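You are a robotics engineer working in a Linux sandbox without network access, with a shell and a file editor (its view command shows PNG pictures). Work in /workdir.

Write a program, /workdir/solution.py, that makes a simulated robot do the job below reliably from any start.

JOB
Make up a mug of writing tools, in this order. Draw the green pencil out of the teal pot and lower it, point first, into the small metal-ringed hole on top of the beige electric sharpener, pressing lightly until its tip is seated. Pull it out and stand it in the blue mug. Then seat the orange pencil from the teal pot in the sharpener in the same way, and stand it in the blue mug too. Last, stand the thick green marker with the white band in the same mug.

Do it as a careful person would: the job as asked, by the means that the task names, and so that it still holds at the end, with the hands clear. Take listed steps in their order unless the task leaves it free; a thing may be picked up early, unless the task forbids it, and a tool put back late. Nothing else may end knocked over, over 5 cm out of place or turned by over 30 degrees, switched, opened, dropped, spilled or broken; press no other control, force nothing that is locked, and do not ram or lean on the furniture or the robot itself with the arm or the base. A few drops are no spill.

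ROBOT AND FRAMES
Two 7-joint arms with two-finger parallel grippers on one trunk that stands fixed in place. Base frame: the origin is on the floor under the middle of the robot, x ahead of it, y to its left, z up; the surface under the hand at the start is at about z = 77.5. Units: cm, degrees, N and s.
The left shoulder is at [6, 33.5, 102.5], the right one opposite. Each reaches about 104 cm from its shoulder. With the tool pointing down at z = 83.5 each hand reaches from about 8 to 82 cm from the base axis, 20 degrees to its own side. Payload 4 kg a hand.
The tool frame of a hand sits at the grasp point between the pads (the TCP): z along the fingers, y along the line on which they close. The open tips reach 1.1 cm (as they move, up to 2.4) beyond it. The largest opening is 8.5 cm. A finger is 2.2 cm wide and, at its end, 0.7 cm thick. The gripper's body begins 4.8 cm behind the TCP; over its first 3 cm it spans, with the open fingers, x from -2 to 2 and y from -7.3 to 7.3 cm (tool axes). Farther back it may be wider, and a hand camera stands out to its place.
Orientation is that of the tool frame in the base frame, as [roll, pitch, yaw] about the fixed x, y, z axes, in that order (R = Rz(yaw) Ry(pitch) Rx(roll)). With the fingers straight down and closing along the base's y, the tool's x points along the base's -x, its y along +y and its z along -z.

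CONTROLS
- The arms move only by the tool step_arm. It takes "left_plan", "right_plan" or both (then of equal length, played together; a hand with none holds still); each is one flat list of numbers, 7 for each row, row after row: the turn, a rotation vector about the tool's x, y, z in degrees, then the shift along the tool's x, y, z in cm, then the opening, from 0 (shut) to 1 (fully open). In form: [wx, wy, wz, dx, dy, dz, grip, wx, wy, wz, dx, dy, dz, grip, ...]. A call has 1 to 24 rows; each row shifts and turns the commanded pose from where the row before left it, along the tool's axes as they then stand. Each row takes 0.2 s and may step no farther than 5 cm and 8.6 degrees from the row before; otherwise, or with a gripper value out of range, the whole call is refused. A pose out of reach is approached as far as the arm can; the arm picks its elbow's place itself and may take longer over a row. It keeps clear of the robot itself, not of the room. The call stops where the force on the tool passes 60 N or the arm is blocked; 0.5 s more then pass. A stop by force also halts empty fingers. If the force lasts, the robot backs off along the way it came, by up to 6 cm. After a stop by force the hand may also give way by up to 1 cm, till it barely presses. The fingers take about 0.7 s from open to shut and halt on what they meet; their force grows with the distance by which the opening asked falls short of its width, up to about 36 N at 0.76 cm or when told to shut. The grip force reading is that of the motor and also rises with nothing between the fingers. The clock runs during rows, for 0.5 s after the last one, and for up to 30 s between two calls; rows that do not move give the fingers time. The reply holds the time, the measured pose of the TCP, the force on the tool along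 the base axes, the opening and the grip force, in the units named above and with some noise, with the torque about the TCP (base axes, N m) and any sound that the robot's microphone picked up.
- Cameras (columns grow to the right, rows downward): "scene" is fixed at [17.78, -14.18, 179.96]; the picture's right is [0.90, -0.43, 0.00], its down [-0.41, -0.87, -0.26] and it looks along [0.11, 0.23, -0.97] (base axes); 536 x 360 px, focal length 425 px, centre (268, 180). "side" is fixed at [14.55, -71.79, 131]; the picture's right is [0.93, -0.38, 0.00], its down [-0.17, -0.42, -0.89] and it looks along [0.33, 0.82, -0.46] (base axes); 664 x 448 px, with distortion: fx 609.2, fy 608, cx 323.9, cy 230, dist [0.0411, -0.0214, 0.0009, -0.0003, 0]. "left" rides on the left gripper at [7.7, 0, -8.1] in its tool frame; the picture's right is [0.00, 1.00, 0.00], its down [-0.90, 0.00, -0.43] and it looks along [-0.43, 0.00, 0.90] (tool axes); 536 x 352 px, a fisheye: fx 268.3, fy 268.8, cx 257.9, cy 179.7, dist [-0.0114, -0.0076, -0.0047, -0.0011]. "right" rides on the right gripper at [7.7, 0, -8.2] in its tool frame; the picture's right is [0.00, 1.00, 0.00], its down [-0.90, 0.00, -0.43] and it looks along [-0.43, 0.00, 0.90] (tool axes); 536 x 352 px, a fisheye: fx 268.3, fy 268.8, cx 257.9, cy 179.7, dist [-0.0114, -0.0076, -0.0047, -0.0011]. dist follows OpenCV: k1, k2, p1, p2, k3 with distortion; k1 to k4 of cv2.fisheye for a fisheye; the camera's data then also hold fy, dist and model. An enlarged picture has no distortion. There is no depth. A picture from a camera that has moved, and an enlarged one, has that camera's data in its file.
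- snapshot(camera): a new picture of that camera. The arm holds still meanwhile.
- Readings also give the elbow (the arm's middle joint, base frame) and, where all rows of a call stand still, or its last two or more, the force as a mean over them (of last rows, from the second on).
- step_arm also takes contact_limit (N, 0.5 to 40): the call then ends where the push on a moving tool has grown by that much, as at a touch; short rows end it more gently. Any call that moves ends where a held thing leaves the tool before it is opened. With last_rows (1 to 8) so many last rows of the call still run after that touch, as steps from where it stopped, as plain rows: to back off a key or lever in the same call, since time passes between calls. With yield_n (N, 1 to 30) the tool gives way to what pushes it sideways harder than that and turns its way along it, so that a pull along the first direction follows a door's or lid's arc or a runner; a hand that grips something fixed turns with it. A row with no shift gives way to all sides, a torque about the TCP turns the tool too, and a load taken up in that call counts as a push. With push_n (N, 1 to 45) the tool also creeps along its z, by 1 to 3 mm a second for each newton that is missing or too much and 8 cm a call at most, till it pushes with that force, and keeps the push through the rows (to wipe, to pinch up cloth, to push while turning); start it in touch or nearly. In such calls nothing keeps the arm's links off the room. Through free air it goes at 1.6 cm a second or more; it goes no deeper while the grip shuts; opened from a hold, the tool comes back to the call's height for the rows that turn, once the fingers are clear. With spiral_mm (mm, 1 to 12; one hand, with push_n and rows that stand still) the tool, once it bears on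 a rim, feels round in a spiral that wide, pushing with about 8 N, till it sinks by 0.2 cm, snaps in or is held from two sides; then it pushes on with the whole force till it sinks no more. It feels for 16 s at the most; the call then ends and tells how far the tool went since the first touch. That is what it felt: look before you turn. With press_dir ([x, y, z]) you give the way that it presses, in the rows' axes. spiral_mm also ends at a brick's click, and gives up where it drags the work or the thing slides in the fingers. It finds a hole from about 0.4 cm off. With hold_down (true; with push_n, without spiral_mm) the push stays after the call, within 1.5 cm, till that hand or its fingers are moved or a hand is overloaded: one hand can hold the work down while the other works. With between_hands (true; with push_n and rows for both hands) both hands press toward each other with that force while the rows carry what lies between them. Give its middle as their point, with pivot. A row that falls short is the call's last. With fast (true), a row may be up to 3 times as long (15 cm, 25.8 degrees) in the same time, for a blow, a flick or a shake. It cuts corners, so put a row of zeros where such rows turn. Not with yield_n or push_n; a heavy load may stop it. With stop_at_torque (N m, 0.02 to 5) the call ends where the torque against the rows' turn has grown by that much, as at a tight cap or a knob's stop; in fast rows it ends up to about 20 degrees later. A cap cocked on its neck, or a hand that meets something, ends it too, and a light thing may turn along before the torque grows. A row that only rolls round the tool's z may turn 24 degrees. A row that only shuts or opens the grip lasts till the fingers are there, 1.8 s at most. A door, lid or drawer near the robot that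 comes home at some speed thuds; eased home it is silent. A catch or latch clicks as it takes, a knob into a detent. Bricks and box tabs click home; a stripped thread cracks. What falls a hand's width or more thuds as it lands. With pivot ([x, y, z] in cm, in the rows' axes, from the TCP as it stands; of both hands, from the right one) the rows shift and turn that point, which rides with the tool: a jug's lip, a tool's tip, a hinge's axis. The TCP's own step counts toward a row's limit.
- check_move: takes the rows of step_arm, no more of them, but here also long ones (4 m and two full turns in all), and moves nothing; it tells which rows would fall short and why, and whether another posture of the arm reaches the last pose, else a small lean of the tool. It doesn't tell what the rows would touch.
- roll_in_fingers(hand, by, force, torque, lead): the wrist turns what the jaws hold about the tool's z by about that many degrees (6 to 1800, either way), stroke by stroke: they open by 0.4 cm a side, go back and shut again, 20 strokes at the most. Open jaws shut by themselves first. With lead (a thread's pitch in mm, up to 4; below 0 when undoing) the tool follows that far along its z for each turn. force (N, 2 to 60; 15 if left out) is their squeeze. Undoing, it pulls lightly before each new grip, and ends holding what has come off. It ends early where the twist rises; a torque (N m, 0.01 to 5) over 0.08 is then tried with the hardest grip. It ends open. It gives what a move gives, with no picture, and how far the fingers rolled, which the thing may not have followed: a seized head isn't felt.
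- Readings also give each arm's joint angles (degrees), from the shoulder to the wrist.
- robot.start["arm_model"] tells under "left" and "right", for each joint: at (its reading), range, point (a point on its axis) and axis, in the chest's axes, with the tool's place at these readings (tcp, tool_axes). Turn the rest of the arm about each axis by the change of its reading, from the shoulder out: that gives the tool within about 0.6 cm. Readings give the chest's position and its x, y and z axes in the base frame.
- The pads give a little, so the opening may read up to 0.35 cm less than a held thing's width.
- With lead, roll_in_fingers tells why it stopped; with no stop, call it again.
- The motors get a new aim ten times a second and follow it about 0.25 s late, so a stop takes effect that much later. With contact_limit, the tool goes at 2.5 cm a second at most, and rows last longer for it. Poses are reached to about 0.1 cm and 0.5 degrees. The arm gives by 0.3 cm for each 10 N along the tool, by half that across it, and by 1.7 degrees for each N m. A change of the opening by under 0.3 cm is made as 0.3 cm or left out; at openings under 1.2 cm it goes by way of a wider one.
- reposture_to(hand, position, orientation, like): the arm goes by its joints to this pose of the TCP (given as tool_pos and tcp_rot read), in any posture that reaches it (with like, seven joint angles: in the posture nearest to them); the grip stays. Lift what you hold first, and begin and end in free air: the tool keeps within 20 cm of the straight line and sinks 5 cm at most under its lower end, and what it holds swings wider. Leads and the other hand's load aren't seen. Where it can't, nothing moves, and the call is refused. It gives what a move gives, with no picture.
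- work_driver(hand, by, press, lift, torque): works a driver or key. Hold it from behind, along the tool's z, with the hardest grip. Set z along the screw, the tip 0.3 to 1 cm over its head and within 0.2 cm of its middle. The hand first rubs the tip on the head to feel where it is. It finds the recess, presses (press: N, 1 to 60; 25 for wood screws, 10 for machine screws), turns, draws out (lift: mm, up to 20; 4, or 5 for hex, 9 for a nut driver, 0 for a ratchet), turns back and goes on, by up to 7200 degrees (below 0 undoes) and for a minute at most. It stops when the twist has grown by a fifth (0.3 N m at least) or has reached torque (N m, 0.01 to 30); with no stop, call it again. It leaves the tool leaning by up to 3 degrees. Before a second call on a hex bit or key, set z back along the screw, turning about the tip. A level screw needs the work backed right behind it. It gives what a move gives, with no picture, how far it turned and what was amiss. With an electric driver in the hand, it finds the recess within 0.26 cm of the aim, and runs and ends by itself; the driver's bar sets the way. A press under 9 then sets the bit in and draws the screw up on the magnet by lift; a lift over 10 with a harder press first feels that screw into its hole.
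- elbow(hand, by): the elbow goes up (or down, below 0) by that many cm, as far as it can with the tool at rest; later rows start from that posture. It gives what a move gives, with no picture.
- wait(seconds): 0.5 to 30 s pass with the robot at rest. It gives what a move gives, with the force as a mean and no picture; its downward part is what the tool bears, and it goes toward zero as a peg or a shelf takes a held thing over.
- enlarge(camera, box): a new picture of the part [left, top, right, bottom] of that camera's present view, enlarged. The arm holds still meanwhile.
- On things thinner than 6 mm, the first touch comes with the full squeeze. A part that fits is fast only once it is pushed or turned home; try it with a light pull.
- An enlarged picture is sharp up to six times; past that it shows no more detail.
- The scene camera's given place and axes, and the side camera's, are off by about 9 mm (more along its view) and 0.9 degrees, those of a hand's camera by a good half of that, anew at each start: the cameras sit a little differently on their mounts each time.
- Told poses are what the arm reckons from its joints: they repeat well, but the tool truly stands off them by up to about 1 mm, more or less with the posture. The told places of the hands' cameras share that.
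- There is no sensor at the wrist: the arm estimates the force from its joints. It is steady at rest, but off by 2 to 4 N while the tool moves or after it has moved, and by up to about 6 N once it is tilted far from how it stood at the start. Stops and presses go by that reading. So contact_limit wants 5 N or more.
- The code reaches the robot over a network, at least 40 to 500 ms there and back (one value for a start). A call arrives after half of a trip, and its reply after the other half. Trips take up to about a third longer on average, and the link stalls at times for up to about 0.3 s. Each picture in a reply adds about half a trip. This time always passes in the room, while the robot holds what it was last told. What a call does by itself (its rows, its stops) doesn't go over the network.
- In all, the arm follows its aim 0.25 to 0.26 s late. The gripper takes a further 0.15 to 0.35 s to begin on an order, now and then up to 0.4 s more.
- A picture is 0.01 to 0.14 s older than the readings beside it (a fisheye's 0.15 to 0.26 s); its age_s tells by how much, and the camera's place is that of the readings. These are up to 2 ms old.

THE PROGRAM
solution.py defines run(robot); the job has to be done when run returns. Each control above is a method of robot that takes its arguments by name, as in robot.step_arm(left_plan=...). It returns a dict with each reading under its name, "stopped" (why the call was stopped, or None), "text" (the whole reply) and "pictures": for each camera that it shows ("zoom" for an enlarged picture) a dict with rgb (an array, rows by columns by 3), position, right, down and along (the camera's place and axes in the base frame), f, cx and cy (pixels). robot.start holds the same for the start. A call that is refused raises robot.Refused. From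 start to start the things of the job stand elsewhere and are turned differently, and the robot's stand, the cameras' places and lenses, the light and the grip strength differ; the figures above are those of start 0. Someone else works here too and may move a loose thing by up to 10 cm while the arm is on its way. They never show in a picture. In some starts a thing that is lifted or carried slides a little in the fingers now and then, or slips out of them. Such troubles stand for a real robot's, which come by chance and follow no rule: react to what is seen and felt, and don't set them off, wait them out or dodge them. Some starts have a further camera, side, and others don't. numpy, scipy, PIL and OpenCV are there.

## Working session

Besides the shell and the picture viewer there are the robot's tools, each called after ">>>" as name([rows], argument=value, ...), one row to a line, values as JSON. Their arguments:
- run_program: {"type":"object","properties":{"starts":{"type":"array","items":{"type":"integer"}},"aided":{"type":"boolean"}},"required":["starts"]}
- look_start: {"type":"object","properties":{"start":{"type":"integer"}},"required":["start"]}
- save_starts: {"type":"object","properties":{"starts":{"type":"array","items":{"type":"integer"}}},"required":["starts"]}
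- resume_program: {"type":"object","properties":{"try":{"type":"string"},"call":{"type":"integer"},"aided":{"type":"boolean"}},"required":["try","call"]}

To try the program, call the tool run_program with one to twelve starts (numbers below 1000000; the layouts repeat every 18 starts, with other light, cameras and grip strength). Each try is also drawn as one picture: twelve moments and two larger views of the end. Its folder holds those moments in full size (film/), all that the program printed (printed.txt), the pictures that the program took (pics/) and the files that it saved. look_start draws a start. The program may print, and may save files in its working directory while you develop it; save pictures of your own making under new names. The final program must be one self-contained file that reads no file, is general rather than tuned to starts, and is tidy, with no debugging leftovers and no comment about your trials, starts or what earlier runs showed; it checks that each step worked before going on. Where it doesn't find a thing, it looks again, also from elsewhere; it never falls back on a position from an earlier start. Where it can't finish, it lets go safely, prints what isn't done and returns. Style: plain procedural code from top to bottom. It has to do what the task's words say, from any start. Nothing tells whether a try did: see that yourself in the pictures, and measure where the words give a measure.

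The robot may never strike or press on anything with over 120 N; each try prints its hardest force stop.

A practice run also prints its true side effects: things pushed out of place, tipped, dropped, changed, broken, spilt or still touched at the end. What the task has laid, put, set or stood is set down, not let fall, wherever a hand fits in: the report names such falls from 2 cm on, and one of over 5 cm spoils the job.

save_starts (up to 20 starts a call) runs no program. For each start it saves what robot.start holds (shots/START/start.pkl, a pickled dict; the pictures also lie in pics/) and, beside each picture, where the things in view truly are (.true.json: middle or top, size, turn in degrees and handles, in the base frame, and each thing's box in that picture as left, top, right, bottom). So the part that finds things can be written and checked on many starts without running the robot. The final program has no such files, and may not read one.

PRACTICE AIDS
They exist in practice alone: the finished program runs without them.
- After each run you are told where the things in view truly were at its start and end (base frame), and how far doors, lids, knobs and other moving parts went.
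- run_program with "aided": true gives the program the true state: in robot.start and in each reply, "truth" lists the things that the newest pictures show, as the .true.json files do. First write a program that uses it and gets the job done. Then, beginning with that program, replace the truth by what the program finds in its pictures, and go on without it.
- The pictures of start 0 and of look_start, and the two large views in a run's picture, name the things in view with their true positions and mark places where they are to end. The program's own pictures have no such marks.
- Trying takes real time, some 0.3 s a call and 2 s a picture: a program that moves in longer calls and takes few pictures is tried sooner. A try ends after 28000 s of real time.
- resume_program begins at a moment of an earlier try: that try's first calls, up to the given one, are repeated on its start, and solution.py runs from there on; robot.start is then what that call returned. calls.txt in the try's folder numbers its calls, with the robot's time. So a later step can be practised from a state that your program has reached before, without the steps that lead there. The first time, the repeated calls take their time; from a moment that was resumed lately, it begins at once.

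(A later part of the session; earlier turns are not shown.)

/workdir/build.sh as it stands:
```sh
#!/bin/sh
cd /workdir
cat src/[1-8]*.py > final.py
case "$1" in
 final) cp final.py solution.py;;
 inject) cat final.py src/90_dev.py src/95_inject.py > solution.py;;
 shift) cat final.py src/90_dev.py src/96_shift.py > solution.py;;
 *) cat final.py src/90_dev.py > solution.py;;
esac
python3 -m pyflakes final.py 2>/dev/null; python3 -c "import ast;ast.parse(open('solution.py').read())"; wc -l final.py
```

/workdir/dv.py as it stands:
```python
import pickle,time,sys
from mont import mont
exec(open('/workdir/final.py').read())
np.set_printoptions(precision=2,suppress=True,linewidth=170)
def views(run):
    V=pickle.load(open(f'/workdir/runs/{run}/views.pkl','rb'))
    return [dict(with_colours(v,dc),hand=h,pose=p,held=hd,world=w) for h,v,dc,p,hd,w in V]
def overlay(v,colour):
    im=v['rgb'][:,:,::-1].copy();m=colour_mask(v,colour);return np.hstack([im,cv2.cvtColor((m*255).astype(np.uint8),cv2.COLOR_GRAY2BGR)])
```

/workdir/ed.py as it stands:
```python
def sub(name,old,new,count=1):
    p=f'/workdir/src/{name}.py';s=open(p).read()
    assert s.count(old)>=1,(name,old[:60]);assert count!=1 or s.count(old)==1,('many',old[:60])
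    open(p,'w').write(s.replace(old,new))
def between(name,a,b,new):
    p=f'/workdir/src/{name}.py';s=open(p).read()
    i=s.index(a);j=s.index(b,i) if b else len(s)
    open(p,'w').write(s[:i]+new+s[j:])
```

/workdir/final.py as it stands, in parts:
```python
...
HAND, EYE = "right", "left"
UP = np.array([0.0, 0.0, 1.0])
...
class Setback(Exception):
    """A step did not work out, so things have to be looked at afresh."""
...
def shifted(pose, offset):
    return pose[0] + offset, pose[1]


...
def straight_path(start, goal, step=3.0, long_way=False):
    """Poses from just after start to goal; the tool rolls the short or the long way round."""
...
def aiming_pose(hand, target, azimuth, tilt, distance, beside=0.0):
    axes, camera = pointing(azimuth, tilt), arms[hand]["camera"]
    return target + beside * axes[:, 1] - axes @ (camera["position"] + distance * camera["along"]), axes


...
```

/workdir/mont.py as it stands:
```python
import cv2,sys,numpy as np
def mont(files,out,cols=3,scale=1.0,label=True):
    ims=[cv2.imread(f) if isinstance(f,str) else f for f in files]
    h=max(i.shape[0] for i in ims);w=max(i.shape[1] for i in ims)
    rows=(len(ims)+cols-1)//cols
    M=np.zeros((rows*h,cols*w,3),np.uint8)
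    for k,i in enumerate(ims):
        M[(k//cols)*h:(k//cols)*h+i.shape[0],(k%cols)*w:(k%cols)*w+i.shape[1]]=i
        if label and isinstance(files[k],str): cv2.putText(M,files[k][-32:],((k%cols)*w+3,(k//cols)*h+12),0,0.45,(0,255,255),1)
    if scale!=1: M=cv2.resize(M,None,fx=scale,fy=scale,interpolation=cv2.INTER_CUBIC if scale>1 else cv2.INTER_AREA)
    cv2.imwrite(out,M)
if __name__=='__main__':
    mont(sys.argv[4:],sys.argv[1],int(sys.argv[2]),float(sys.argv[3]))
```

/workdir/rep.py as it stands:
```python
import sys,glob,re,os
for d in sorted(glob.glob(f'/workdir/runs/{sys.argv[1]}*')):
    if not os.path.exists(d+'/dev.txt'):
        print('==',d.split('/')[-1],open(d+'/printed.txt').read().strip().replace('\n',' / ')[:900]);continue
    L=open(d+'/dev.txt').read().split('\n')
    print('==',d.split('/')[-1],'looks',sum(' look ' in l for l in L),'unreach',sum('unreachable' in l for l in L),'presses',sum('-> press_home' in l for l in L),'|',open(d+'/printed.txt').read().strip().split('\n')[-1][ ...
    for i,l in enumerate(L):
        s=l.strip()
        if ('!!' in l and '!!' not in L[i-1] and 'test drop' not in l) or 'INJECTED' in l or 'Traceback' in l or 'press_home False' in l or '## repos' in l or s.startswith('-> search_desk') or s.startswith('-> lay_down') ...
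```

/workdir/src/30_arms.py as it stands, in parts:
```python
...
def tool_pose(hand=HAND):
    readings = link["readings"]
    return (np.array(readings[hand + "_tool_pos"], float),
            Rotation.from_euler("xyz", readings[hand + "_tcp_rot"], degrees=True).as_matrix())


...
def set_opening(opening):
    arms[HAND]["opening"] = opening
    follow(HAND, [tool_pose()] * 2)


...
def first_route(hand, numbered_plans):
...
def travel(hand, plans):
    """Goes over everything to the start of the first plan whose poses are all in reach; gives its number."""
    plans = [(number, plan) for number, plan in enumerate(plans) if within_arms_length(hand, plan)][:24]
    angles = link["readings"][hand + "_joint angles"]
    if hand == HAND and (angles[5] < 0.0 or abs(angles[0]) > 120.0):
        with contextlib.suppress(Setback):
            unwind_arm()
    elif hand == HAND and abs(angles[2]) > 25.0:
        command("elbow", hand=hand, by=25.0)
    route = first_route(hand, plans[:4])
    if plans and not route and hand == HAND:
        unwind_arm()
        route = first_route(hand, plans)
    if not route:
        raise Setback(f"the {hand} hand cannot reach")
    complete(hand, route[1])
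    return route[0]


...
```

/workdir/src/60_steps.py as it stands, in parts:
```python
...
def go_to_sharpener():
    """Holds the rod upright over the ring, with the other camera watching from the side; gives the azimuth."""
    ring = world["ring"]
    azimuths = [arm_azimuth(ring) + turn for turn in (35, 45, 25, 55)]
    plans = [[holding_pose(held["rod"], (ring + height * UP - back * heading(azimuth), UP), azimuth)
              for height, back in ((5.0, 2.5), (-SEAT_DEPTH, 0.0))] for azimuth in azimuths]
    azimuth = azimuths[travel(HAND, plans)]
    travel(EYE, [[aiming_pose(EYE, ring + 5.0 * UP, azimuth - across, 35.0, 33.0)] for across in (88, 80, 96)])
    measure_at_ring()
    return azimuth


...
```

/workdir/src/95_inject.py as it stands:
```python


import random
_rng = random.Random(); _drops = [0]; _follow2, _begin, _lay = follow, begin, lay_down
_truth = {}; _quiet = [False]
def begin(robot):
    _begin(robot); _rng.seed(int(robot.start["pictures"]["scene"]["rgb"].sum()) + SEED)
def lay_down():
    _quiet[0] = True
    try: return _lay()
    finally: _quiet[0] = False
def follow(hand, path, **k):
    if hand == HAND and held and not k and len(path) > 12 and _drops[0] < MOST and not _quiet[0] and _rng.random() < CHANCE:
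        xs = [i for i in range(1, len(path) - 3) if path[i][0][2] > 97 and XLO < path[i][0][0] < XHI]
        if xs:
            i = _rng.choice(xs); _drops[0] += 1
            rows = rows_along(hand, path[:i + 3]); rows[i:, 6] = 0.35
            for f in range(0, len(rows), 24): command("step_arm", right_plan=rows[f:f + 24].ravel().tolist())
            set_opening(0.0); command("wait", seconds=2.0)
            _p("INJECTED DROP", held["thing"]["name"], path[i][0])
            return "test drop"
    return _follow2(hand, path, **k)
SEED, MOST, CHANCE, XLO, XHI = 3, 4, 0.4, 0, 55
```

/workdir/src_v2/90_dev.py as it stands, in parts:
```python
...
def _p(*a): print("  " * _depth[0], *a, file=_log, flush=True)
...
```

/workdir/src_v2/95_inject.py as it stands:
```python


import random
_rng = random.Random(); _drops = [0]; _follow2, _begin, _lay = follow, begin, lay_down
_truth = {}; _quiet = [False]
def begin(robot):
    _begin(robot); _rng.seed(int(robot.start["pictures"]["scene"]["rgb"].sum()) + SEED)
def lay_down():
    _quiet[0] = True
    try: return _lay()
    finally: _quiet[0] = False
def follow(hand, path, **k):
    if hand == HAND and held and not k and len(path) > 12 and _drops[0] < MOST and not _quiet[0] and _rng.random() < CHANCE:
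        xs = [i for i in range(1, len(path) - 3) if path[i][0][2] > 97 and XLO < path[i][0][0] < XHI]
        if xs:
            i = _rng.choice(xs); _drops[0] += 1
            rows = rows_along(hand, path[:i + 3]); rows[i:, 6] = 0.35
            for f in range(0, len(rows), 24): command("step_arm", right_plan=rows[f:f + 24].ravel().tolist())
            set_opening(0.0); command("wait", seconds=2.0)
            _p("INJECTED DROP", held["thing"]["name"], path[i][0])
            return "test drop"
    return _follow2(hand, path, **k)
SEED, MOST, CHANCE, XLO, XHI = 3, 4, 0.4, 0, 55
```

```bash
cd /workdir && grep -H -n -E "mv l|unreachable left" runs/014_start7200/dev.txt runs/014_start7202/dev.txt runs/014_start7205/dev.txt | cut -c1-150; grep -n "" runs/014_start7205/dev.txt | sed -n '345,392p' | cut -c1-150
```

```text
runs/014_start7200/dev.txt:2:   unreachable left [ 42.   66.  118.5]
runs/014_start7200/dev.txt:3:   mv l 18 [ 42.02  65.93 118.55] az-103 t0 [-44  27  -2  46   1 108 172] w 8.51 t 5.6 
runs/014_start7200/dev.txt:81:       mv l 22 [ 59.43   5.88 106.33] az-29 t35 [ -4  23 -42  92  27  38 161] w 8.51 t 108.8 
runs/014_start7200/dev.txt:145:     unreachable left [ 42.   66.  118.5]
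runs/014_start7200/dev.txt:146:     mv l 22 [ 41.77  65.77 118.74] az5 t0 [-54  28 -24  46  11 108 165] w 8.51 t 172.8 
runs/014_start7200/dev.txt:216:       mv l 22 [ 59.43   5.89 106.59] az-29 t35 [ -4  23 -42  91  27  38 161] w 8.51 t 261.8 
runs/014_start7200/dev.txt:266:     unreachable left [ 42.   66.  118.5]
runs/014_start7200/dev.txt:267:     mv l 22 [ 41.96  66.   118.4 ] az-40 t0 [-54  28 -24  46  11 108 166] w 8.51 t 313.4 
runs/014_start7202/dev.txt:2:   unreachable left [ 42.   66.  118.5]
runs/014_start7202/dev.txt:3:   mv l 21 [ 42.1   65.95 118.5 ] az-130 t0 [-38  27   9  46  -4 108 175] w 8.51 t 6.3 
runs/014_start7202/dev.txt:77:       mv l 38 [ 54.87   1.03 106.62] az-31 t35 [  47   16   18   95   -8   35 -176] w 8.51 t 118.0 
runs/014_start7202/dev.txt:124:     mv l 23 [ 42.14  66.02 118.29] az-40 t0 [ -19   31   55   48  -27  111 -170] w 8.51 t 171.9 
runs/014_start7202/dev.txt:191:       mv l 23 [ 55.2    1.15 106.8 ] az-31 t35 [  53   16   26   95  -13   35 -171] w 8.51 t 263.9 
runs/014_start7202/dev.txt:241:     mv l 23 [ 41.93  65.85 118.59] az5 t0 [ -18   31   58   48  -28  112 -170] w 8.51 t 320.9 
runs/014_start7205/dev.txt:2:   unreachable left [ 42.   66.  118.5]
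runs/014_start7205/dev.txt:3:   mv l 16 [ 42.01  66.05 118.48] az-130 t0 [-48  27 -11  46   5 108 170] w 8.51 t 4.0 
runs/014_start7205/dev.txt:77:       mv l 39 [ 53.69   9.18 106.89] az-24 t35 [  57    9   34  104   -8   33 -175] w 8.51 t 94.8 
runs/014_start7205/dev.txt:138:     mv l 20 [ 41.87  66.08 118.22] az-108 t1 [ -17   33   62   48  -31  113 -168] w 8.51 t 147.8 
runs/014_start7205/dev.txt:205:       mv l 20 [ 53.67   9.52 106.51] az-23 t35 [  58    9   36  105   -9   33 -175] w 8.51 t 225.1 
runs/014_start7205/dev.txt:292:     mv l 20 [ 41.97  65.87 118.48] az5 t0 [ -16   32   63   48  -31  112 -168] w 8.51 t 294.2 
345:       look 63 right
346:       -> find_lying [[ 34.   -10.26  78.25] [-0. -1.  0.]]
347:     -> search_desk [[34.   -3.76 78.25] [-0. -1.  0.]]
348:   -> locate [None [[34.   -3.76 78.25] [-0. -1.  0.]]]
349:   take_lying marker [[34.   -3.76 78.25] [-0. -1.  0.]]
350:     mv r 2 [ 34.26 -12.69 100.47] az-81 t10 [  61   12   23  102    4   72 -121] w 4.09 t 350.6 
351:     -> lying_grips <19>
352:     mv r 24 [ 34.04 -16.18 100.29] az90 t45 [ 11   8  24 127 -51  70 133] w 4.09 t 356.2 
353:     mv r 15 [ 34.03 -16.2   86.07] az90 t45 [  5  32  21 137 -71  59 167] w 4.09 t 362.5 
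354:     look_again marker [[34.   -3.76 78.25] [-0. -1.  0.]]
355:       look 64 right
356:       -> find_lying [[ 34.1  -10.16  78.25] [-0. -1.  0.]]
357:     -> look_again [[34.1  -3.66 78.25] [-0. -1.  0.]]
358:     mv r 10 [ 34.16 -16.    81.04] az90 t45 [-18  42 -11 137 -76  38 176] w 4.09 t 366.6 
359:     mv r 9 [ 34.17 -15.99  80.05] az90 t45 [-26  46 -21 137 -76  30 176] w 4.09 t 369.0 
360:     close_on marker [[34.1  -3.66 78.25] [-0. -1.  0.]] [0.00 13.00]
361:       mv r 2 [ 34.17 -15.99  80.05] az90 t45 [-26  46 -21 137 -76  30 176] w 1.6 t 370.6 
362:       look 65 right
363:       -> seen_aside [0.09 view [[34.1  -3.66 78.25] [ 34.09 -16.56  78.25]]]
364:     mv r 7 [ 34.15 -20.51  81.59] az90 t45 [-30  41 -15 135 -62  38 168] w 1.6 t 373.9 
365:   -> take_lying True
366:   stand_in mug
367:     unreachable right [38.43 11.89 98.89]
368:     unreachable right [38.43 11.89 98.89]
369:     mv r 25 [ 35.25  11.13 110.44] az164 t54 [ 28  56 -30  34 -27 117 -77] w 1.6 t 381.3 
370:     look 66 right
371:     -> seen_aside [0.11 view [[31.59 11.62 98.54] [ 32.56  11.68 104.46]]]
372:     -> grip_is_unchanged True
373:     mv r 7 [ 35.2   11.13 101.37] az165 t54 [ 26  58 -28  47 -24 106 -67] w 1.6 t 386.8 
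374:     look 67 right
375:     -> find_cup [[30.2  11.66 87.  ] 0.95]
376:     -> cup_shift [-0.34 -0.03  0.  ]
377:     mv r 1 [ 34.92  11.16 101.36] az165 t54 [ 26  58 -28  48 -24 106 -67] w 1.6 t 388.9 
378:     mv r 21 [34.83 11.07 91.14] az165 t54 [ 25  63 -26  55 -21  96 -59] w 1.6 t 393.7 
379:     mv r 8 [34.84 11.08 89.98] az165 t54 [ 25  64 -26  55 -21  95 -58] w 1.6 t 395.9 
380:     look 68 right
381:     -> find_cup [[30.43 11.88 87.  ] 0.60]
382:     -> cup_shift [0.23 0.22 0.  ]
383:     mv r 2 [34.85 11.09 90.01] az165 t54 [ 26  64 -26  55 -21  95 -58] w 3.08 t 398.8 
384:     mv r 10 [38.36 10.55 98.8 ] az165 t54 [ 26  63 -26  40 -23 109 -65] w 3.08 t 401.4 
385:   locate marker [mug] [30.43 11.88 87.  ]
386:     inspect mug 0
387:       ## elbow [ 26  63 -25  40 -24 110 -65] [39.72, -17.21, 122.09] [38.34, 10.53, 98.8] t 402.8 None
388:       mv r 14 [ 28.2    2.46 104.7 ] az76 t22 [  43    2   -8  109  -12   49 -148] w 3.08 t 406.3 
389:       mv r 2 [ 28.18   2.51 104.66] az76 t22 [  43    2   -8  108  -12   49 -148] w 8.48 t 408.1 
390:       look 69 right
391:       -> find_cup [[30.51 11.79 87.  ] 0.88]
392:       mv r 6 [ 34.39   5.25 105.83] az120 t14 [  37   21  -11   81  -10   75 -105] w 8.48 t 411.4 
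```

```bash
cd /workdir && python3 - <<'E'
from ed import *
sub('30_arms','''    route = first_route(hand, plans[:4])
    if plans and not route and hand == HAND:''','''    route = first_route(hand, plans[:4] if hand == HAND else plans)
    if plans and not route and hand == HAND:''')
sub('60_steps','''    travel(EYE, [[aiming_pose(EYE, ring + 5.0 * UP, azimuth - across, 35.0, 33.0)] for across in (88, 80, 96)])''','''    travel(EYE, [[aiming_pose(EYE, ring + 5.0 * UP, azimuth - across, tilt, 33.0)]
                 for tilt, across in itertools.product((35.0, 25.0, 45.0), (88, 80, 96, 108))])''')
E
cat >> src/95_inject.py <<'E'
_press = press_home; _inhole = [0]
def press_home():
    ok = _press()
    if ok and not _inhole[0] and _rng.random() < 0.5:
        _inhole[0] = 1; _p("INJECTED DROP in hole")
        p = tool_pose(); set_opening(3.0); follow(HAND, straight_path(p, shifted(p, 8 * UP - 2 * p[1][:, 2]), 1.0), contact_limit=30); set_opening(0.0)
        raise Setback("test drop")
    return ok
SEED, MOST, CHANCE, XLO, XHI = 11, 1, 0.3, 0, 66
E
./build.sh inject
```

```text
1362 final.py
```

>>> run_program(starts=[0,10,11,14,17], aided=true)

```text
start 0: the program ran to its end; ended at 1753 s after 1301 calls; force stops 0; side effects: none; picture: runs/015_start0/film.png
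truly, at the start (base frame, cm): pencil middle [43.7, -7.0, 86.7], turned -36.0 degrees; pencil sharpener hole top [75.0, -3.0, 82.5], turned -90.0 degrees; mug blue top [28.3, 31.7, 78.2], turned -10.0 degrees; pencil middle [43.7, -3.0, 86.7], turned 36.0 degrees; marker middle [39.0, -15.5, 78.2], turned 180.0 degrees; pencil middle [40.0, -8.2, 86.7], turned -108.0 degrees; pencil middle [37.6, -5.0, 86.7], turned 180.0 degrees; pencil middle [40.0, -1.8, 86.7], turned 108.0 degrees; teal pencil pot middle [41.0, -5.0, 82.5], turned 180.0 degrees; store receipt middle [55.5, 20.5, 77.5], turned -88.0 degrees; mug middle [30.1, 31.4, 82.2], turned -10.0 degrees; index card middle [55.5, 6.5, 77.5], turned -90.0 degrees; time card middle [55.5, -22.5, 77.5], turned -87.0 degrees; gift certificate middle [55.5, -8.0, 77.5], turned -92.0 degrees; expense card middle [55.5, 35.0, 77.5], turned -93.0 degrees; seal embosser lever middle [74.1, 12.0, 83.8], turned to -0.0 degrees (shut 0.0, open 11.0)
truly, at the end (base frame, cm): pencil middle [29.7, 34.5, 86.9], turned -116.0 degrees; pencil sharpener hole top [75.0, -3.0, 82.5], turned -90.0 degrees; mug blue top [28.3, 31.7, 78.2], turned -10.0 degrees; pencil middle [59.8, 15.6, 77.9], turned -158.0 degrees; marker middle [39.0, -15.5, 78.2], turned 180.0 degrees; pencil middle [40.0, -8.2, 86.7], turned -109.0 degrees; pencil middle [37.7, -5.0, 86.7], turned 179.0 degrees; out tray middle [39.0, 74.0, 79.0], turned 0.0 degrees; pencil middle [40.1, -1.8, 86.7], turned 107.0 degrees; time card middle [55.5, -22.5, 77.5], turned -87.0 degrees; pencil middle [51.8, -43.0, 77.8], turned 2.0 degrees; thick envelope middle [58.0, 69.0, 77.8], turned -94.0 degrees; pencil middle [55.2, -43.0, 77.8], turned 178.0 degrees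; pen middle [58.2, -43.0, 77.9], turned 0.0 degrees; teal pencil pot middle [41.1, -5.0, 82.5], turned 179.0 degrees
truly, parts that move: seal embosser lever turns from 0 (shut) to 11 (open) degrees: -0 at the start, -0 to -0 on the way, -0 at the end; adding machine four key slides from 0 (shut) to 3 (open) mm: -0 at the start, -0 to -0 on the way, -0 at the end; adding machine seven key slides from 0 (shut) to 3 (open) mm: -0 at the start, -0 to -0 on the way, -0 at the end; adding machine one key slides from 0 (shut) to 3 (open) mm: -0 at the start, -0 to -0 on the way, -0 at the end; adding machine clear key slides from 0 (shut) to 3 (open) mm: -0 at the start, -0 to -0 on the way, -0 at the end; adding machine five key slides from 0 (shut) to 3 (open) mm: -0 at the start, -0 to -0 on the way, -0 at the end; adding machine two key slides from 0 (shut) to 3 (open) mm: -0 at the start, -0 to -0 on the way, -0 at the end; adding machine zero key slides from 0 (shut) to 3 (open) mm: -0 at the start, -0 to -0 on the way, -0 at the end
green pencil: test drop
green pencil: stopped in row 19 (right hand): the held thing left the tool; the commanded pose is now the measured one
orange pencil: test drop
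orange pencil: stopped in row 10 (right hand): the held thing left the tool; the commanded pose is now the measured one
orange pencil: the right hand cannot reach
orange pencil: the right hand cannot reach
orange pencil: the right hand cannot reach
orange pencil: the right hand cannot reach
orange pencil: the right hand cannot reach
orange pencil: the right hand cannot reach
orange pencil: the right hand cannot reach
orange pencil: the fingers missed the orange pencil
orange pencil: the right hand cannot reach
orange pencil: the right hand cannot reach
orange pencil: the right hand cannot reach
orange pencil: the right hand cannot reach
orange pencil: the right hand cannot reach
Not done: the orange pencil still has to be stood in the mug.
Not done: the marker still has to be stood in the mug.

start 10: the program ran to its end; ended at 811 s after 551 calls; force stops 0; side effects: none; picture: runs/015_start10/film.png
truly, at the start (base frame, cm): pencil middle [38.7, -7.0, 86.7], turned -36.0 degrees; pencil sharpener hole top [70.0, -3.0, 82.5], turned -90.0 degrees; mug blue top [31.8, 38.8, 78.2], turned 54.0 degrees; pencil middle [38.7, -3.0, 86.7], turned 36.0 degrees; marker middle [34.0, -15.5, 78.2], turned 180.0 degrees; pencil middle [35.0, -8.2, 86.7], turned -108.0 degrees; hole punch lever middle [68.3, 27.0, 83.3], turned to -0.0 degrees (shut 0.0, open 11.0); pencil middle [32.6, -5.0, 86.7], turned 180.0 degrees; store receipt middle [50.5, 20.5, 77.5], turned -88.0 degrees; pencil middle [35.0, -1.8, 86.7], turned 108.0 degrees; expense card middle [50.5, 35.0, 77.5], turned -93.0 degrees; seal embosser lever middle [69.1, 12.0, 83.8], turned to -0.0 degrees (shut 0.0, open 11.0); teal pencil pot middle [36.0, -5.0, 82.5], turned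 180.0 degrees; hole punch middle [68.3, 27.0, 81.2], turned -90.0 degrees; stapler lever middle [69.7, 43.0, 82.8], turned to -0.0 degrees (shut 0.0, open 11.0); mug middle [32.8, 40.3, 82.2], turned 54.0 degrees
truly, at the end (base frame, cm): pencil middle [28.6, 38.7, 86.9], turned 166.0 degrees; pencil sharpener hole top [70.0, -3.0, 82.5], turned -90.0 degrees; mug blue top [31.8, 38.8, 78.2], turned 54.0 degrees; pencil middle [30.7, 35.9, 86.9], turned 60.0 degrees; marker middle [33.8, 38.1, 84.7], turned 64.0 degrees; pencil middle [35.0, -8.2, 86.7], turned -108.0 degrees; out tray middle [34.0, 74.0, 79.0], turned 0.0 degrees; thick envelope middle [53.0, 69.0, 77.8], turned -94.0 degrees; time card middle [50.5, -22.5, 77.5], turned -87.0 degrees; pencil middle [32.7, -5.0, 86.7], turned -180.0 degrees; pencil middle [46.8, -43.0, 77.8], turned 2.0 degrees; pencil middle [50.2, -43.0, 77.8], turned 178.0 degrees; adding machine clear key middle [63.4, -37.3, 80.2], slid to -0.0 (shut 0.0, open 0.3); pen middle [53.2, -43.0, 77.9], turned 0.0 degrees; pencil middle [35.0, -1.8, 86.7], turned 108.0 degrees; adding machine zero key middle [63.4, -40.4, 80.2], slid to -0.0 (shut 0.0, open 0.3)
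truly, parts that move: hole punch lever turns from 0 (shut) to 11 (open) degrees: -0 at the start, -0 to -0 on the way, -0 at the end; seal embosser lever turns from 0 (shut) to 11 (open) degrees: -0 at the start, -0 to -0 on the way, -0 at the end; stapler lever turns from 0 (shut) to 11 (open) degrees: -0 at the start, -0 to -0 on the way, -0 at the end; adding machine clear key slides from 0 (shut) to 3 (open) mm: -0 at the start, -0 to -0 on the way, -0 at the end; adding machine four key slides from 0 (shut) to 3 (open) mm: -0 at the start, -0 to -0 on the way, -0 at the end; adding machine one key slides from 0 (shut) to 3 (open) mm: -0 at the start, -0 to -0 on the way, -0 at the end; adding machine seven key slides from 0 (shut) to 3 (open) mm: -0 at the start, -0 to -0 on the way, -0 at the end; adding machine five key slides from 0 (shut) to 3 (open) mm: -0 at the start, -0 to -0 on the way, -0 at the end
green pencil: test drop
green pencil: test drop
Both pencils were seated in the sharpener, and all three things stand in the mug.

start 11: the program ran to its end; ended at 928 s after 730 calls; force stops 0; side effects: none; picture: runs/015_start11/film.png
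truly, at the start (base frame, cm): pencil middle [43.7, -7.0, 86.7], turned -36.0 degrees; pencil sharpener hole top [75.0, -3.0, 82.5], turned -90.0 degrees; mug blue top [34.6, 19.7, 78.2], turned -1.0 degrees; pencil middle [43.7, -3.0, 86.7], turned 36.0 degrees; marker middle [39.0, -15.5, 78.2], turned 180.0 degrees; pencil middle [40.0, -8.2, 86.7], turned -108.0 degrees; pencil middle [37.6, -5.0, 86.7], turned 180.0 degrees; pencil middle [40.0, -1.8, 86.7], turned 108.0 degrees; mug middle [36.4, 19.7, 82.2], turned -1.0 degrees; store receipt middle [55.5, 20.5, 77.5], turned -88.0 degrees; teal pencil pot middle [41.0, -5.0, 82.5], turned 180.0 degrees; expense card middle [55.5, 35.0, 77.5], turned -93.0 degrees; index card middle [55.5, 6.5, 77.5], turned -90.0 degrees; hole punch lever middle [73.3, 27.0, 83.3], turned to -0.0 degrees (shut 0.0, open 11.0); seal embosser lever middle [74.1, 12.0, 83.8], turned to -0.0 degrees (shut 0.0, open 11.0); time card middle [55.5, -22.5, 77.5], turned -87.0 degrees
truly, at the end (base frame, cm): pencil middle [31.5, 20.3, 86.9], turned 138.0 degrees; pencil sharpener hole top [75.0, -3.0, 82.5], turned -90.0 degrees; mug blue top [34.6, 19.7, 78.2], turned -1.0 degrees; pencil middle [33.5, 16.8, 86.9], turned 66.0 degrees; marker middle [36.8, 20.4, 84.7], turned 106.0 degrees; pencil middle [40.2, -8.2, 86.7], turned -108.0 degrees; out tray middle [39.0, 74.0, 79.0], turned 0.0 degrees; pencil middle [38.0, -4.3, 86.7], turned -180.0 degrees; pencil middle [40.2, -1.8, 86.7], turned 108.0 degrees; time card middle [55.5, -22.5, 77.5], turned -87.0 degrees; pencil middle [51.8, -43.0, 77.8], turned 2.0 degrees; thick envelope middle [58.0, 69.0, 77.8], turned -94.0 degrees; pencil middle [55.2, -43.0, 77.8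], turned 178.0 degrees; pen middle [58.2, -43.0, 77.9], turned 0.0 degrees; teal pencil pot middle [41.1, -5.0, 82.5], turned 180.0 degrees
truly, parts that move: hole punch lever turns from 0 (shut) to 11 (open) degrees: -0 at the start, -0 to -0 on the way, -0 at the end; seal embosser lever turns from 0 (shut) to 11 (open) degrees: -0 at the start, -0 to -0 on the way, -0 at the end; adding machine clear key slides from 0 (shut) to 3 (open) mm: -0 at the start, -0 to -0 on the way, -0 at the end; adding machine four key slides from 0 (shut) to 3 (open) mm: -0 at the start, -0 to -0 on the way, -0 at the end; adding machine seven key slides from 0 (shut) to 3 (open) mm: -0 at the start, -0 to -0 on the way, -0 at the end; adding machine one key slides from 0 (shut) to 3 (open) mm: -0 at the start, -0 to -0 on the way, -0 at the end; adding machine zero key slides from 0 (shut) to 3 (open) mm: -0 at the start, -0 to -0 on the way, -0 at the end; adding machine two key slides from 0 (shut) to 3 (open) mm: -0 at the start, -0 to -0 on the way, -0 at the end
green pencil: test drop
green pencil: the green pencil is not where it was
green pencil: test drop
Both pencils were seated in the sharpener, and all three things stand in the mug.

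start 14: the program ran to its end; ended at 834 s after 545 calls; force stops 0; side effects: pencil was pushed out of place; picture: runs/015_start14/film.png
truly, at the start (base frame, cm): pencil middle [38.7, -2.0, 86.7], turned -36.0 degrees; pencil sharpener hole top [70.0, 2.0, 82.5], turned -90.0 degrees; mug blue top [28.2, 14.7, 78.2], turned 140.0 degrees; pencil middle [38.7, 2.0, 86.7], turned 36.0 degrees; marker middle [34.0, -10.5, 78.2], turned 180.0 degrees; time card middle [50.5, -17.5, 77.5], turned -87.0 degrees; pencil middle [35.0, 3.2, 86.7], turned 108.0 degrees; pencil middle [35.0, -3.2, 86.7], turned -108.0 degrees; adding machine clear key middle [63.4, -32.4, 80.2], slid to -0.0 (shut 0.0, open 0.3); adding machine one key middle [66.4, -32.4, 80.9], slid to -0.0 (shut 0.0, open 0.3); adding machine zero key middle [63.4, -35.5, 80.2], slid to -0.0 (shut 0.0, open 0.3); pencil middle [50.2, -38.0, 77.8], turned 178.0 degrees; pencil middle [46.8, -38.0, 77.8], turned 2.0 degrees; pen middle [53.2, -38.0, 77.9], turned 0.0 degrees; pencil middle [32.6, 0.0, 86.7], turned 180.0 degrees; adding machine two key middle [66.4, -35.5, 80.9], slid to -0.0 (shut 0.0, open 0.3)
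truly, at the end (base frame, cm): pencil middle [28.1, 17.9, 86.9], turned -53.0 degrees; pencil sharpener hole top [70.0, 2.0, 82.5], turned -90.0 degrees; mug blue top [28.2, 14.7, 78.2], turned 140.0 degrees; pencil middle [25.2, 13.9, 86.8], turned 112.0 degrees; marker middle [30.4, 14.2, 84.7], turned -134.0 degrees; pencil middle [46.8, -38.0, 77.8], turned 2.0 degrees; pencil middle [50.2, -38.0, 77.8], turned 178.0 degrees; pen middle [53.2, -38.0, 77.9], turned 0.0 degrees; adding machine clear key middle [63.4, -32.4, 80.2], slid to -0.0 (shut 0.0, open 0.3); pencil middle [35.2, -3.2, 86.7], turned -109.0 degrees; thick envelope middle [53.0, 74.0, 77.8], turned -94.0 degrees; adding machine zero key middle [63.4, -35.5, 80.2], slid to -0.0 (shut 0.0, open 0.3); out tray middle [34.0, 79.0, 79.0], turned 0.0 degrees; time card middle [50.5, -17.6, 77.5], turned -87.0 degrees; adding machine one key middle [66.4, -32.4, 80.9], slid to -0.0 (shut 0.0, open 0.3); fuel receipt middle [51.0, 54.0, 77.5], turned -86.0 degrees
truly, parts that move: adding machine clear key slides from 0 (shut) to 3 (open) mm: -0 at the start, -0 to -0 on the way, -0 at the end; adding machine one key slides from 0 (shut) to 3 (open) mm: -0 at the start, -0 to -0 on the way, -0 at the end; adding machine zero key slides from 0 (shut) to 3 (open) mm: -0 at the start, -0 to -0 on the way, -0 at the end; adding machine two key slides from 0 (shut) to 3 (open) mm: -0 at the start, -0 to -0 on the way, -0 at the end; adding machine four key slides from 0 (shut) to 3 (open) mm: -0 at the start, -0 to -0 on the way, -0 at the end; adding machine three key slides from 0 (shut) to 3 (open) mm: -0 at the start, -0 to -0 on the way, -0 at the end; adding machine five key slides from 0 (shut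) to 3 (open) mm: -0 at the start, -0 to -0 on the way, -0 at the end; adding machine total key slides from 0 (shut) to 3 (open) mm: -0 at the start, -0 to -0 on the way, -0 at the end
orange pencil: test drop
marker: test drop
Both pencils were seated in the sharpener, and all three things stand in the mug.

start 17: the program ran to its end; ended at 693 s after 537 calls; force stops 0; side effects: none; picture: runs/015_start17/film.png
truly, at the start (base frame, cm): pencil middle [38.7, -7.0, 86.7], turned -36.0 degrees; pencil sharpener hole top [70.0, -3.0, 82.5], turned -90.0 degrees; mug blue top [30.2, 21.6, 78.2], turned 119.0 degrees; pencil middle [38.7, -3.0, 86.7], turned 36.0 degrees; marker middle [34.0, -15.5, 78.2], turned 180.0 degrees; pencil middle [35.0, -8.2, 86.7], turned -108.0 degrees; pencil middle [32.6, -5.0, 86.7], turned 180.0 degrees; pencil middle [35.0, -1.8, 86.7], turned 108.0 degrees; mug middle [29.4, 23.2, 82.2], turned 119.0 degrees; teal pencil pot middle [36.0, -5.0, 82.5], turned 180.0 degrees; store receipt middle [50.5, 20.5, 77.5], turned -88.0 degrees; time card middle [50.5, -22.5, 77.5], turned -87.0 degrees; index card middle [50.5, 6.5, 77.5], turned -90.0 degrees; gift certificate middle [50.5, -8.0, 77.5], turned -92.0 degrees; expense card middle [50.5, 35.0, 77.5], turned -93.0 degrees; seal embosser lever middle [69.1, 12.0, 83.8], turned to -0.0 degrees (shut 0.0, open 11.0)
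truly, at the end (base frame, cm): pencil middle [27.1, 22.2, 86.8], turned 86.0 degrees; pencil sharpener hole top [70.0, -3.0, 82.5], turned -90.0 degrees; mug blue top [30.2, 21.6, 78.2], turned 119.0 degrees; pencil middle [29.2, 18.6, 86.9], turned 68.0 degrees; marker middle [32.2, 22.8, 84.7], turned 113.0 degrees; pencil middle [35.0, -8.2, 86.7], turned -109.0 degrees; time card middle [50.5, -22.5, 77.5], turned -87.0 degrees; out tray middle [34.0, 74.0, 79.0], turned 0.0 degrees; thick envelope middle [53.0, 69.0, 77.8], turned -94.0 degrees; pencil middle [32.8, -5.0, 86.7], turned 179.0 degrees; pencil middle [46.8, -43.0, 77.8], turned 2.0 degrees; pencil middle [50.2, -43.0, 77.8], turned 178.0 degrees; adding machine clear key middle [63.4, -37.4, 80.2], slid to -0.0 (shut 0.0, open 0.3); pen middle [53.2, -43.0, 77.9], turned 0.0 degrees; adding machine zero key middle [63.4, -40.5, 80.2], slid to -0.0 (shut 0.0, open 0.3); pencil middle [35.1, -1.8, 86.7], turned 107.0 degrees
truly, parts that move: seal embosser lever turns from 0 (shut) to 11 (open) degrees: -0 at the start, -0 to -0 on the way, -0 at the end; adding machine clear key slides from 0 (shut) to 3 (open) mm: -0 at the start, -0 to -0 on the way, -0 at the end; adding machine four key slides from 0 (shut) to 3 (open) mm: -0 at the start, -0 to -0 on the way, -0 at the end; adding machine one key slides from 0 (shut) to 3 (open) mm: -0 at the start, -0 to -0 on the way, -0 at the end; adding machine seven key slides from 0 (shut) to 3 (open) mm: -0 at the start, -0 to -0 on the way, -0 at the end; hole punch lever turns from 0 (shut) to 11 (open) degrees: -0 at the start, -0 to -0 on the way, -0 at the end; adding machine two key slides from 0 (shut) to 3 (open) mm: -0 at the start, -0 to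 -0 on the way, -0 at the end; adding machine five key slides from 0 (shut) to 3 (open) mm: -0 at the start, -0 to -0 on the way, -0 at the end
green pencil: test drop
green pencil: test drop
Both pencils were seated in the sharpener, and all three things stand in the mug.
```

```bash
cd /workdir && python3 rep.py 015_start0 | cut -c1-130 | head -30; python3 rep.py 015_start14 | cut -c1-150; grep -n "pencils \[3[56]" runs/015_start14/dev.txt | cut -c1-200
```

```text
== 015_start0 looks 267 unreach 10 presses 3 | Not done: the marker still has to be stood in the mug.
   116 INJECTED DROP in hole
   219 -> search_desk [[74.98 -3.05 82.78] [-0.  0.  1.]]
   288 !! stand_in Setback('stopped in row 19 (right hand): the held thing left the tool; the commanded pose is now the measured o
   333 -> search_desk [[41.79 19.51 77.93] [-0.05  1.    0.  ]]
   352 -> take_lying False
   358 -> lay_down [ 52.97 -13.17  77.94]
   382 -> search_desk [[ 52.72 -22.15  77.89] [0.01 1.   0.  ]]
   401 -> take_lying True
   468 INJECTED DROP orange pencil [ 60.11  -3.22 113.16]
   518 -> search_desk [[59.71 -4.09 77.76] [ 0.87 -0.46  0.16]]
   537 -> take_lying False
   543 -> lay_down [45.05 10.86 77.99]
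   565 -> search_desk [[51.76  5.1  77.89] [-0.77  0.64 -0.  ]]
   584 -> take_lying True
   639 !! stand_in Setback('stopped in row 10 (right hand): the held thing left the tool; the commanded pose is now the measured o
   684 -> search_desk [[63.14  7.6  77.7 ] [-0.37  0.93  0.01]]
   689 !! take_lying Setback('the right hand cannot reach')
   736 -> search_desk [[63.12  7.64 77.72] [-0.37  0.93  0.01]]
   741 !! take_lying Setback('the right hand cannot reach')
   788 -> search_desk [[63.09  7.63 77.73] [-0.37  0.93  0.01]]
   793 !! take_lying Setback('the right hand cannot reach')
   838 -> search_desk [[63.11  7.58 77.81] [-0.37  0.93  0.01]]
   843 !! take_lying Setback('the right hand cannot reach')
   888 -> search_desk [[63.05  7.79 77.74] [-0.37  0.93  0.01]]
   893 !! take_lying Setback('the right hand cannot reach')
   941 -> search_desk [[63.13  7.69 77.66] [-0.37  0.93  0.01]]
   946 !! take_lying Setback('the right hand cannot reach')
   994 -> search_desk [[63.1   7.59 77.82] [-0.37  0.93  0.01]]
   999 !! take_lying Setback('the right hand cannot reach')
== 015_start14 looks 108 unreach 9 presses 3 | Both pencils were seated in the sharpener, and all three things stand 
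   259 INJECTED DROP in hole
   325 -> search_desk [[69.98  2.02 82.48] [-0. -0.  1.]]
   446 -> search_desk [[34.03 -3.74 78.25] [-0. -1.  0.]]
   464 -> take_lying True
   467 INJECTED DROP marker [ 33.52  -1.95 106.86]
   503 -> search_desk [[29.62  3.05 78.25] [-0.5  -0.87  0.  ]]
   521 -> take_lying False
   527 -> lay_down [ 49.   -16.2   78.39]
   538 -> search_desk [[ 49.2  -22.1   78.25] [0. 1. 0.]]
   556 -> take_lying True
   567 ## reposture_to [  15    8  -10   80  -19   78 -124] [11.7, -32.0, 144.2] [42.0, -5.0, 117.56] t 769.8 None
70:        pencils [36.09 -0.25 87.5 ] [array([-4.9,  0.2,  7.9]), array([-1.5, -4.3,  7.9]), array([ 3.8, -2.5,  7.9]), array([3.8, 3.1, 7.8]), array([-1.6,  4.8,  7.8])]
188:        pencils [36.05 -0.23 87.5 ] [array([3.7, 3.2, 7.8]), array([-4.8,  0.2,  7.8]), array([-1.4, -4.3,  7.9]), array([-1.4,  4.8,  7.9])]
279:        pencils [36.03 -0.24 87.5 ] [array([-4.6,  0.5,  7.8]), array([-1.3, -4.2,  7.8]), array([-1.4,  4.9,  7.8])]
437:        pencils [36.09 -0.1  87.5 ] [array([-1.4, -4.4,  7.9]), array([-1.5,  4.7,  7.8]), array([-4.7,  0.4,  7.8])]
482:        pencils [36.15 -0.2  87.5 ] [array([-1.3, -4.3,  7.9]), array([-4. , -5.1,  5.1]), array([-1.5,  4.8,  7.8])]
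```

```bash
cd /workdir && python3 - <<'E'
import cv2,numpy as np,glob
a=cv2.imread('start0/pics/000_side.png'); 
f=sorted(glob.glob('runs/015_start0/film/*'))
print(f[:3],len(f))
from dv import *
V=views('015_start0')
S=[v for v in V if v['hand']=='right' and v['pose'][0][1]<-33]
print([np.round(v['pose'][0]) for v in S][:6])
ims=[cv2.resize(v['rgb'][:,:,::-1],(448,448)) for v in S[:1]]
cv2.imwrite('v/a.png',np.hstack([a]+ims))
E
grep -n "HAND\|EYE" src/[1-6]*.py | wc -l
```

```text
['runs/015_start0/film/00_0s.png', 'runs/015_start0/film/01_47s.png', 'runs/015_start0/film/02_96s.png'] 12
[array([ 62., -38., 112.]), array([ 65., -47., 110.]), array([ 31., -38., 112.]), array([ 34., -47., 110.])]
51
```

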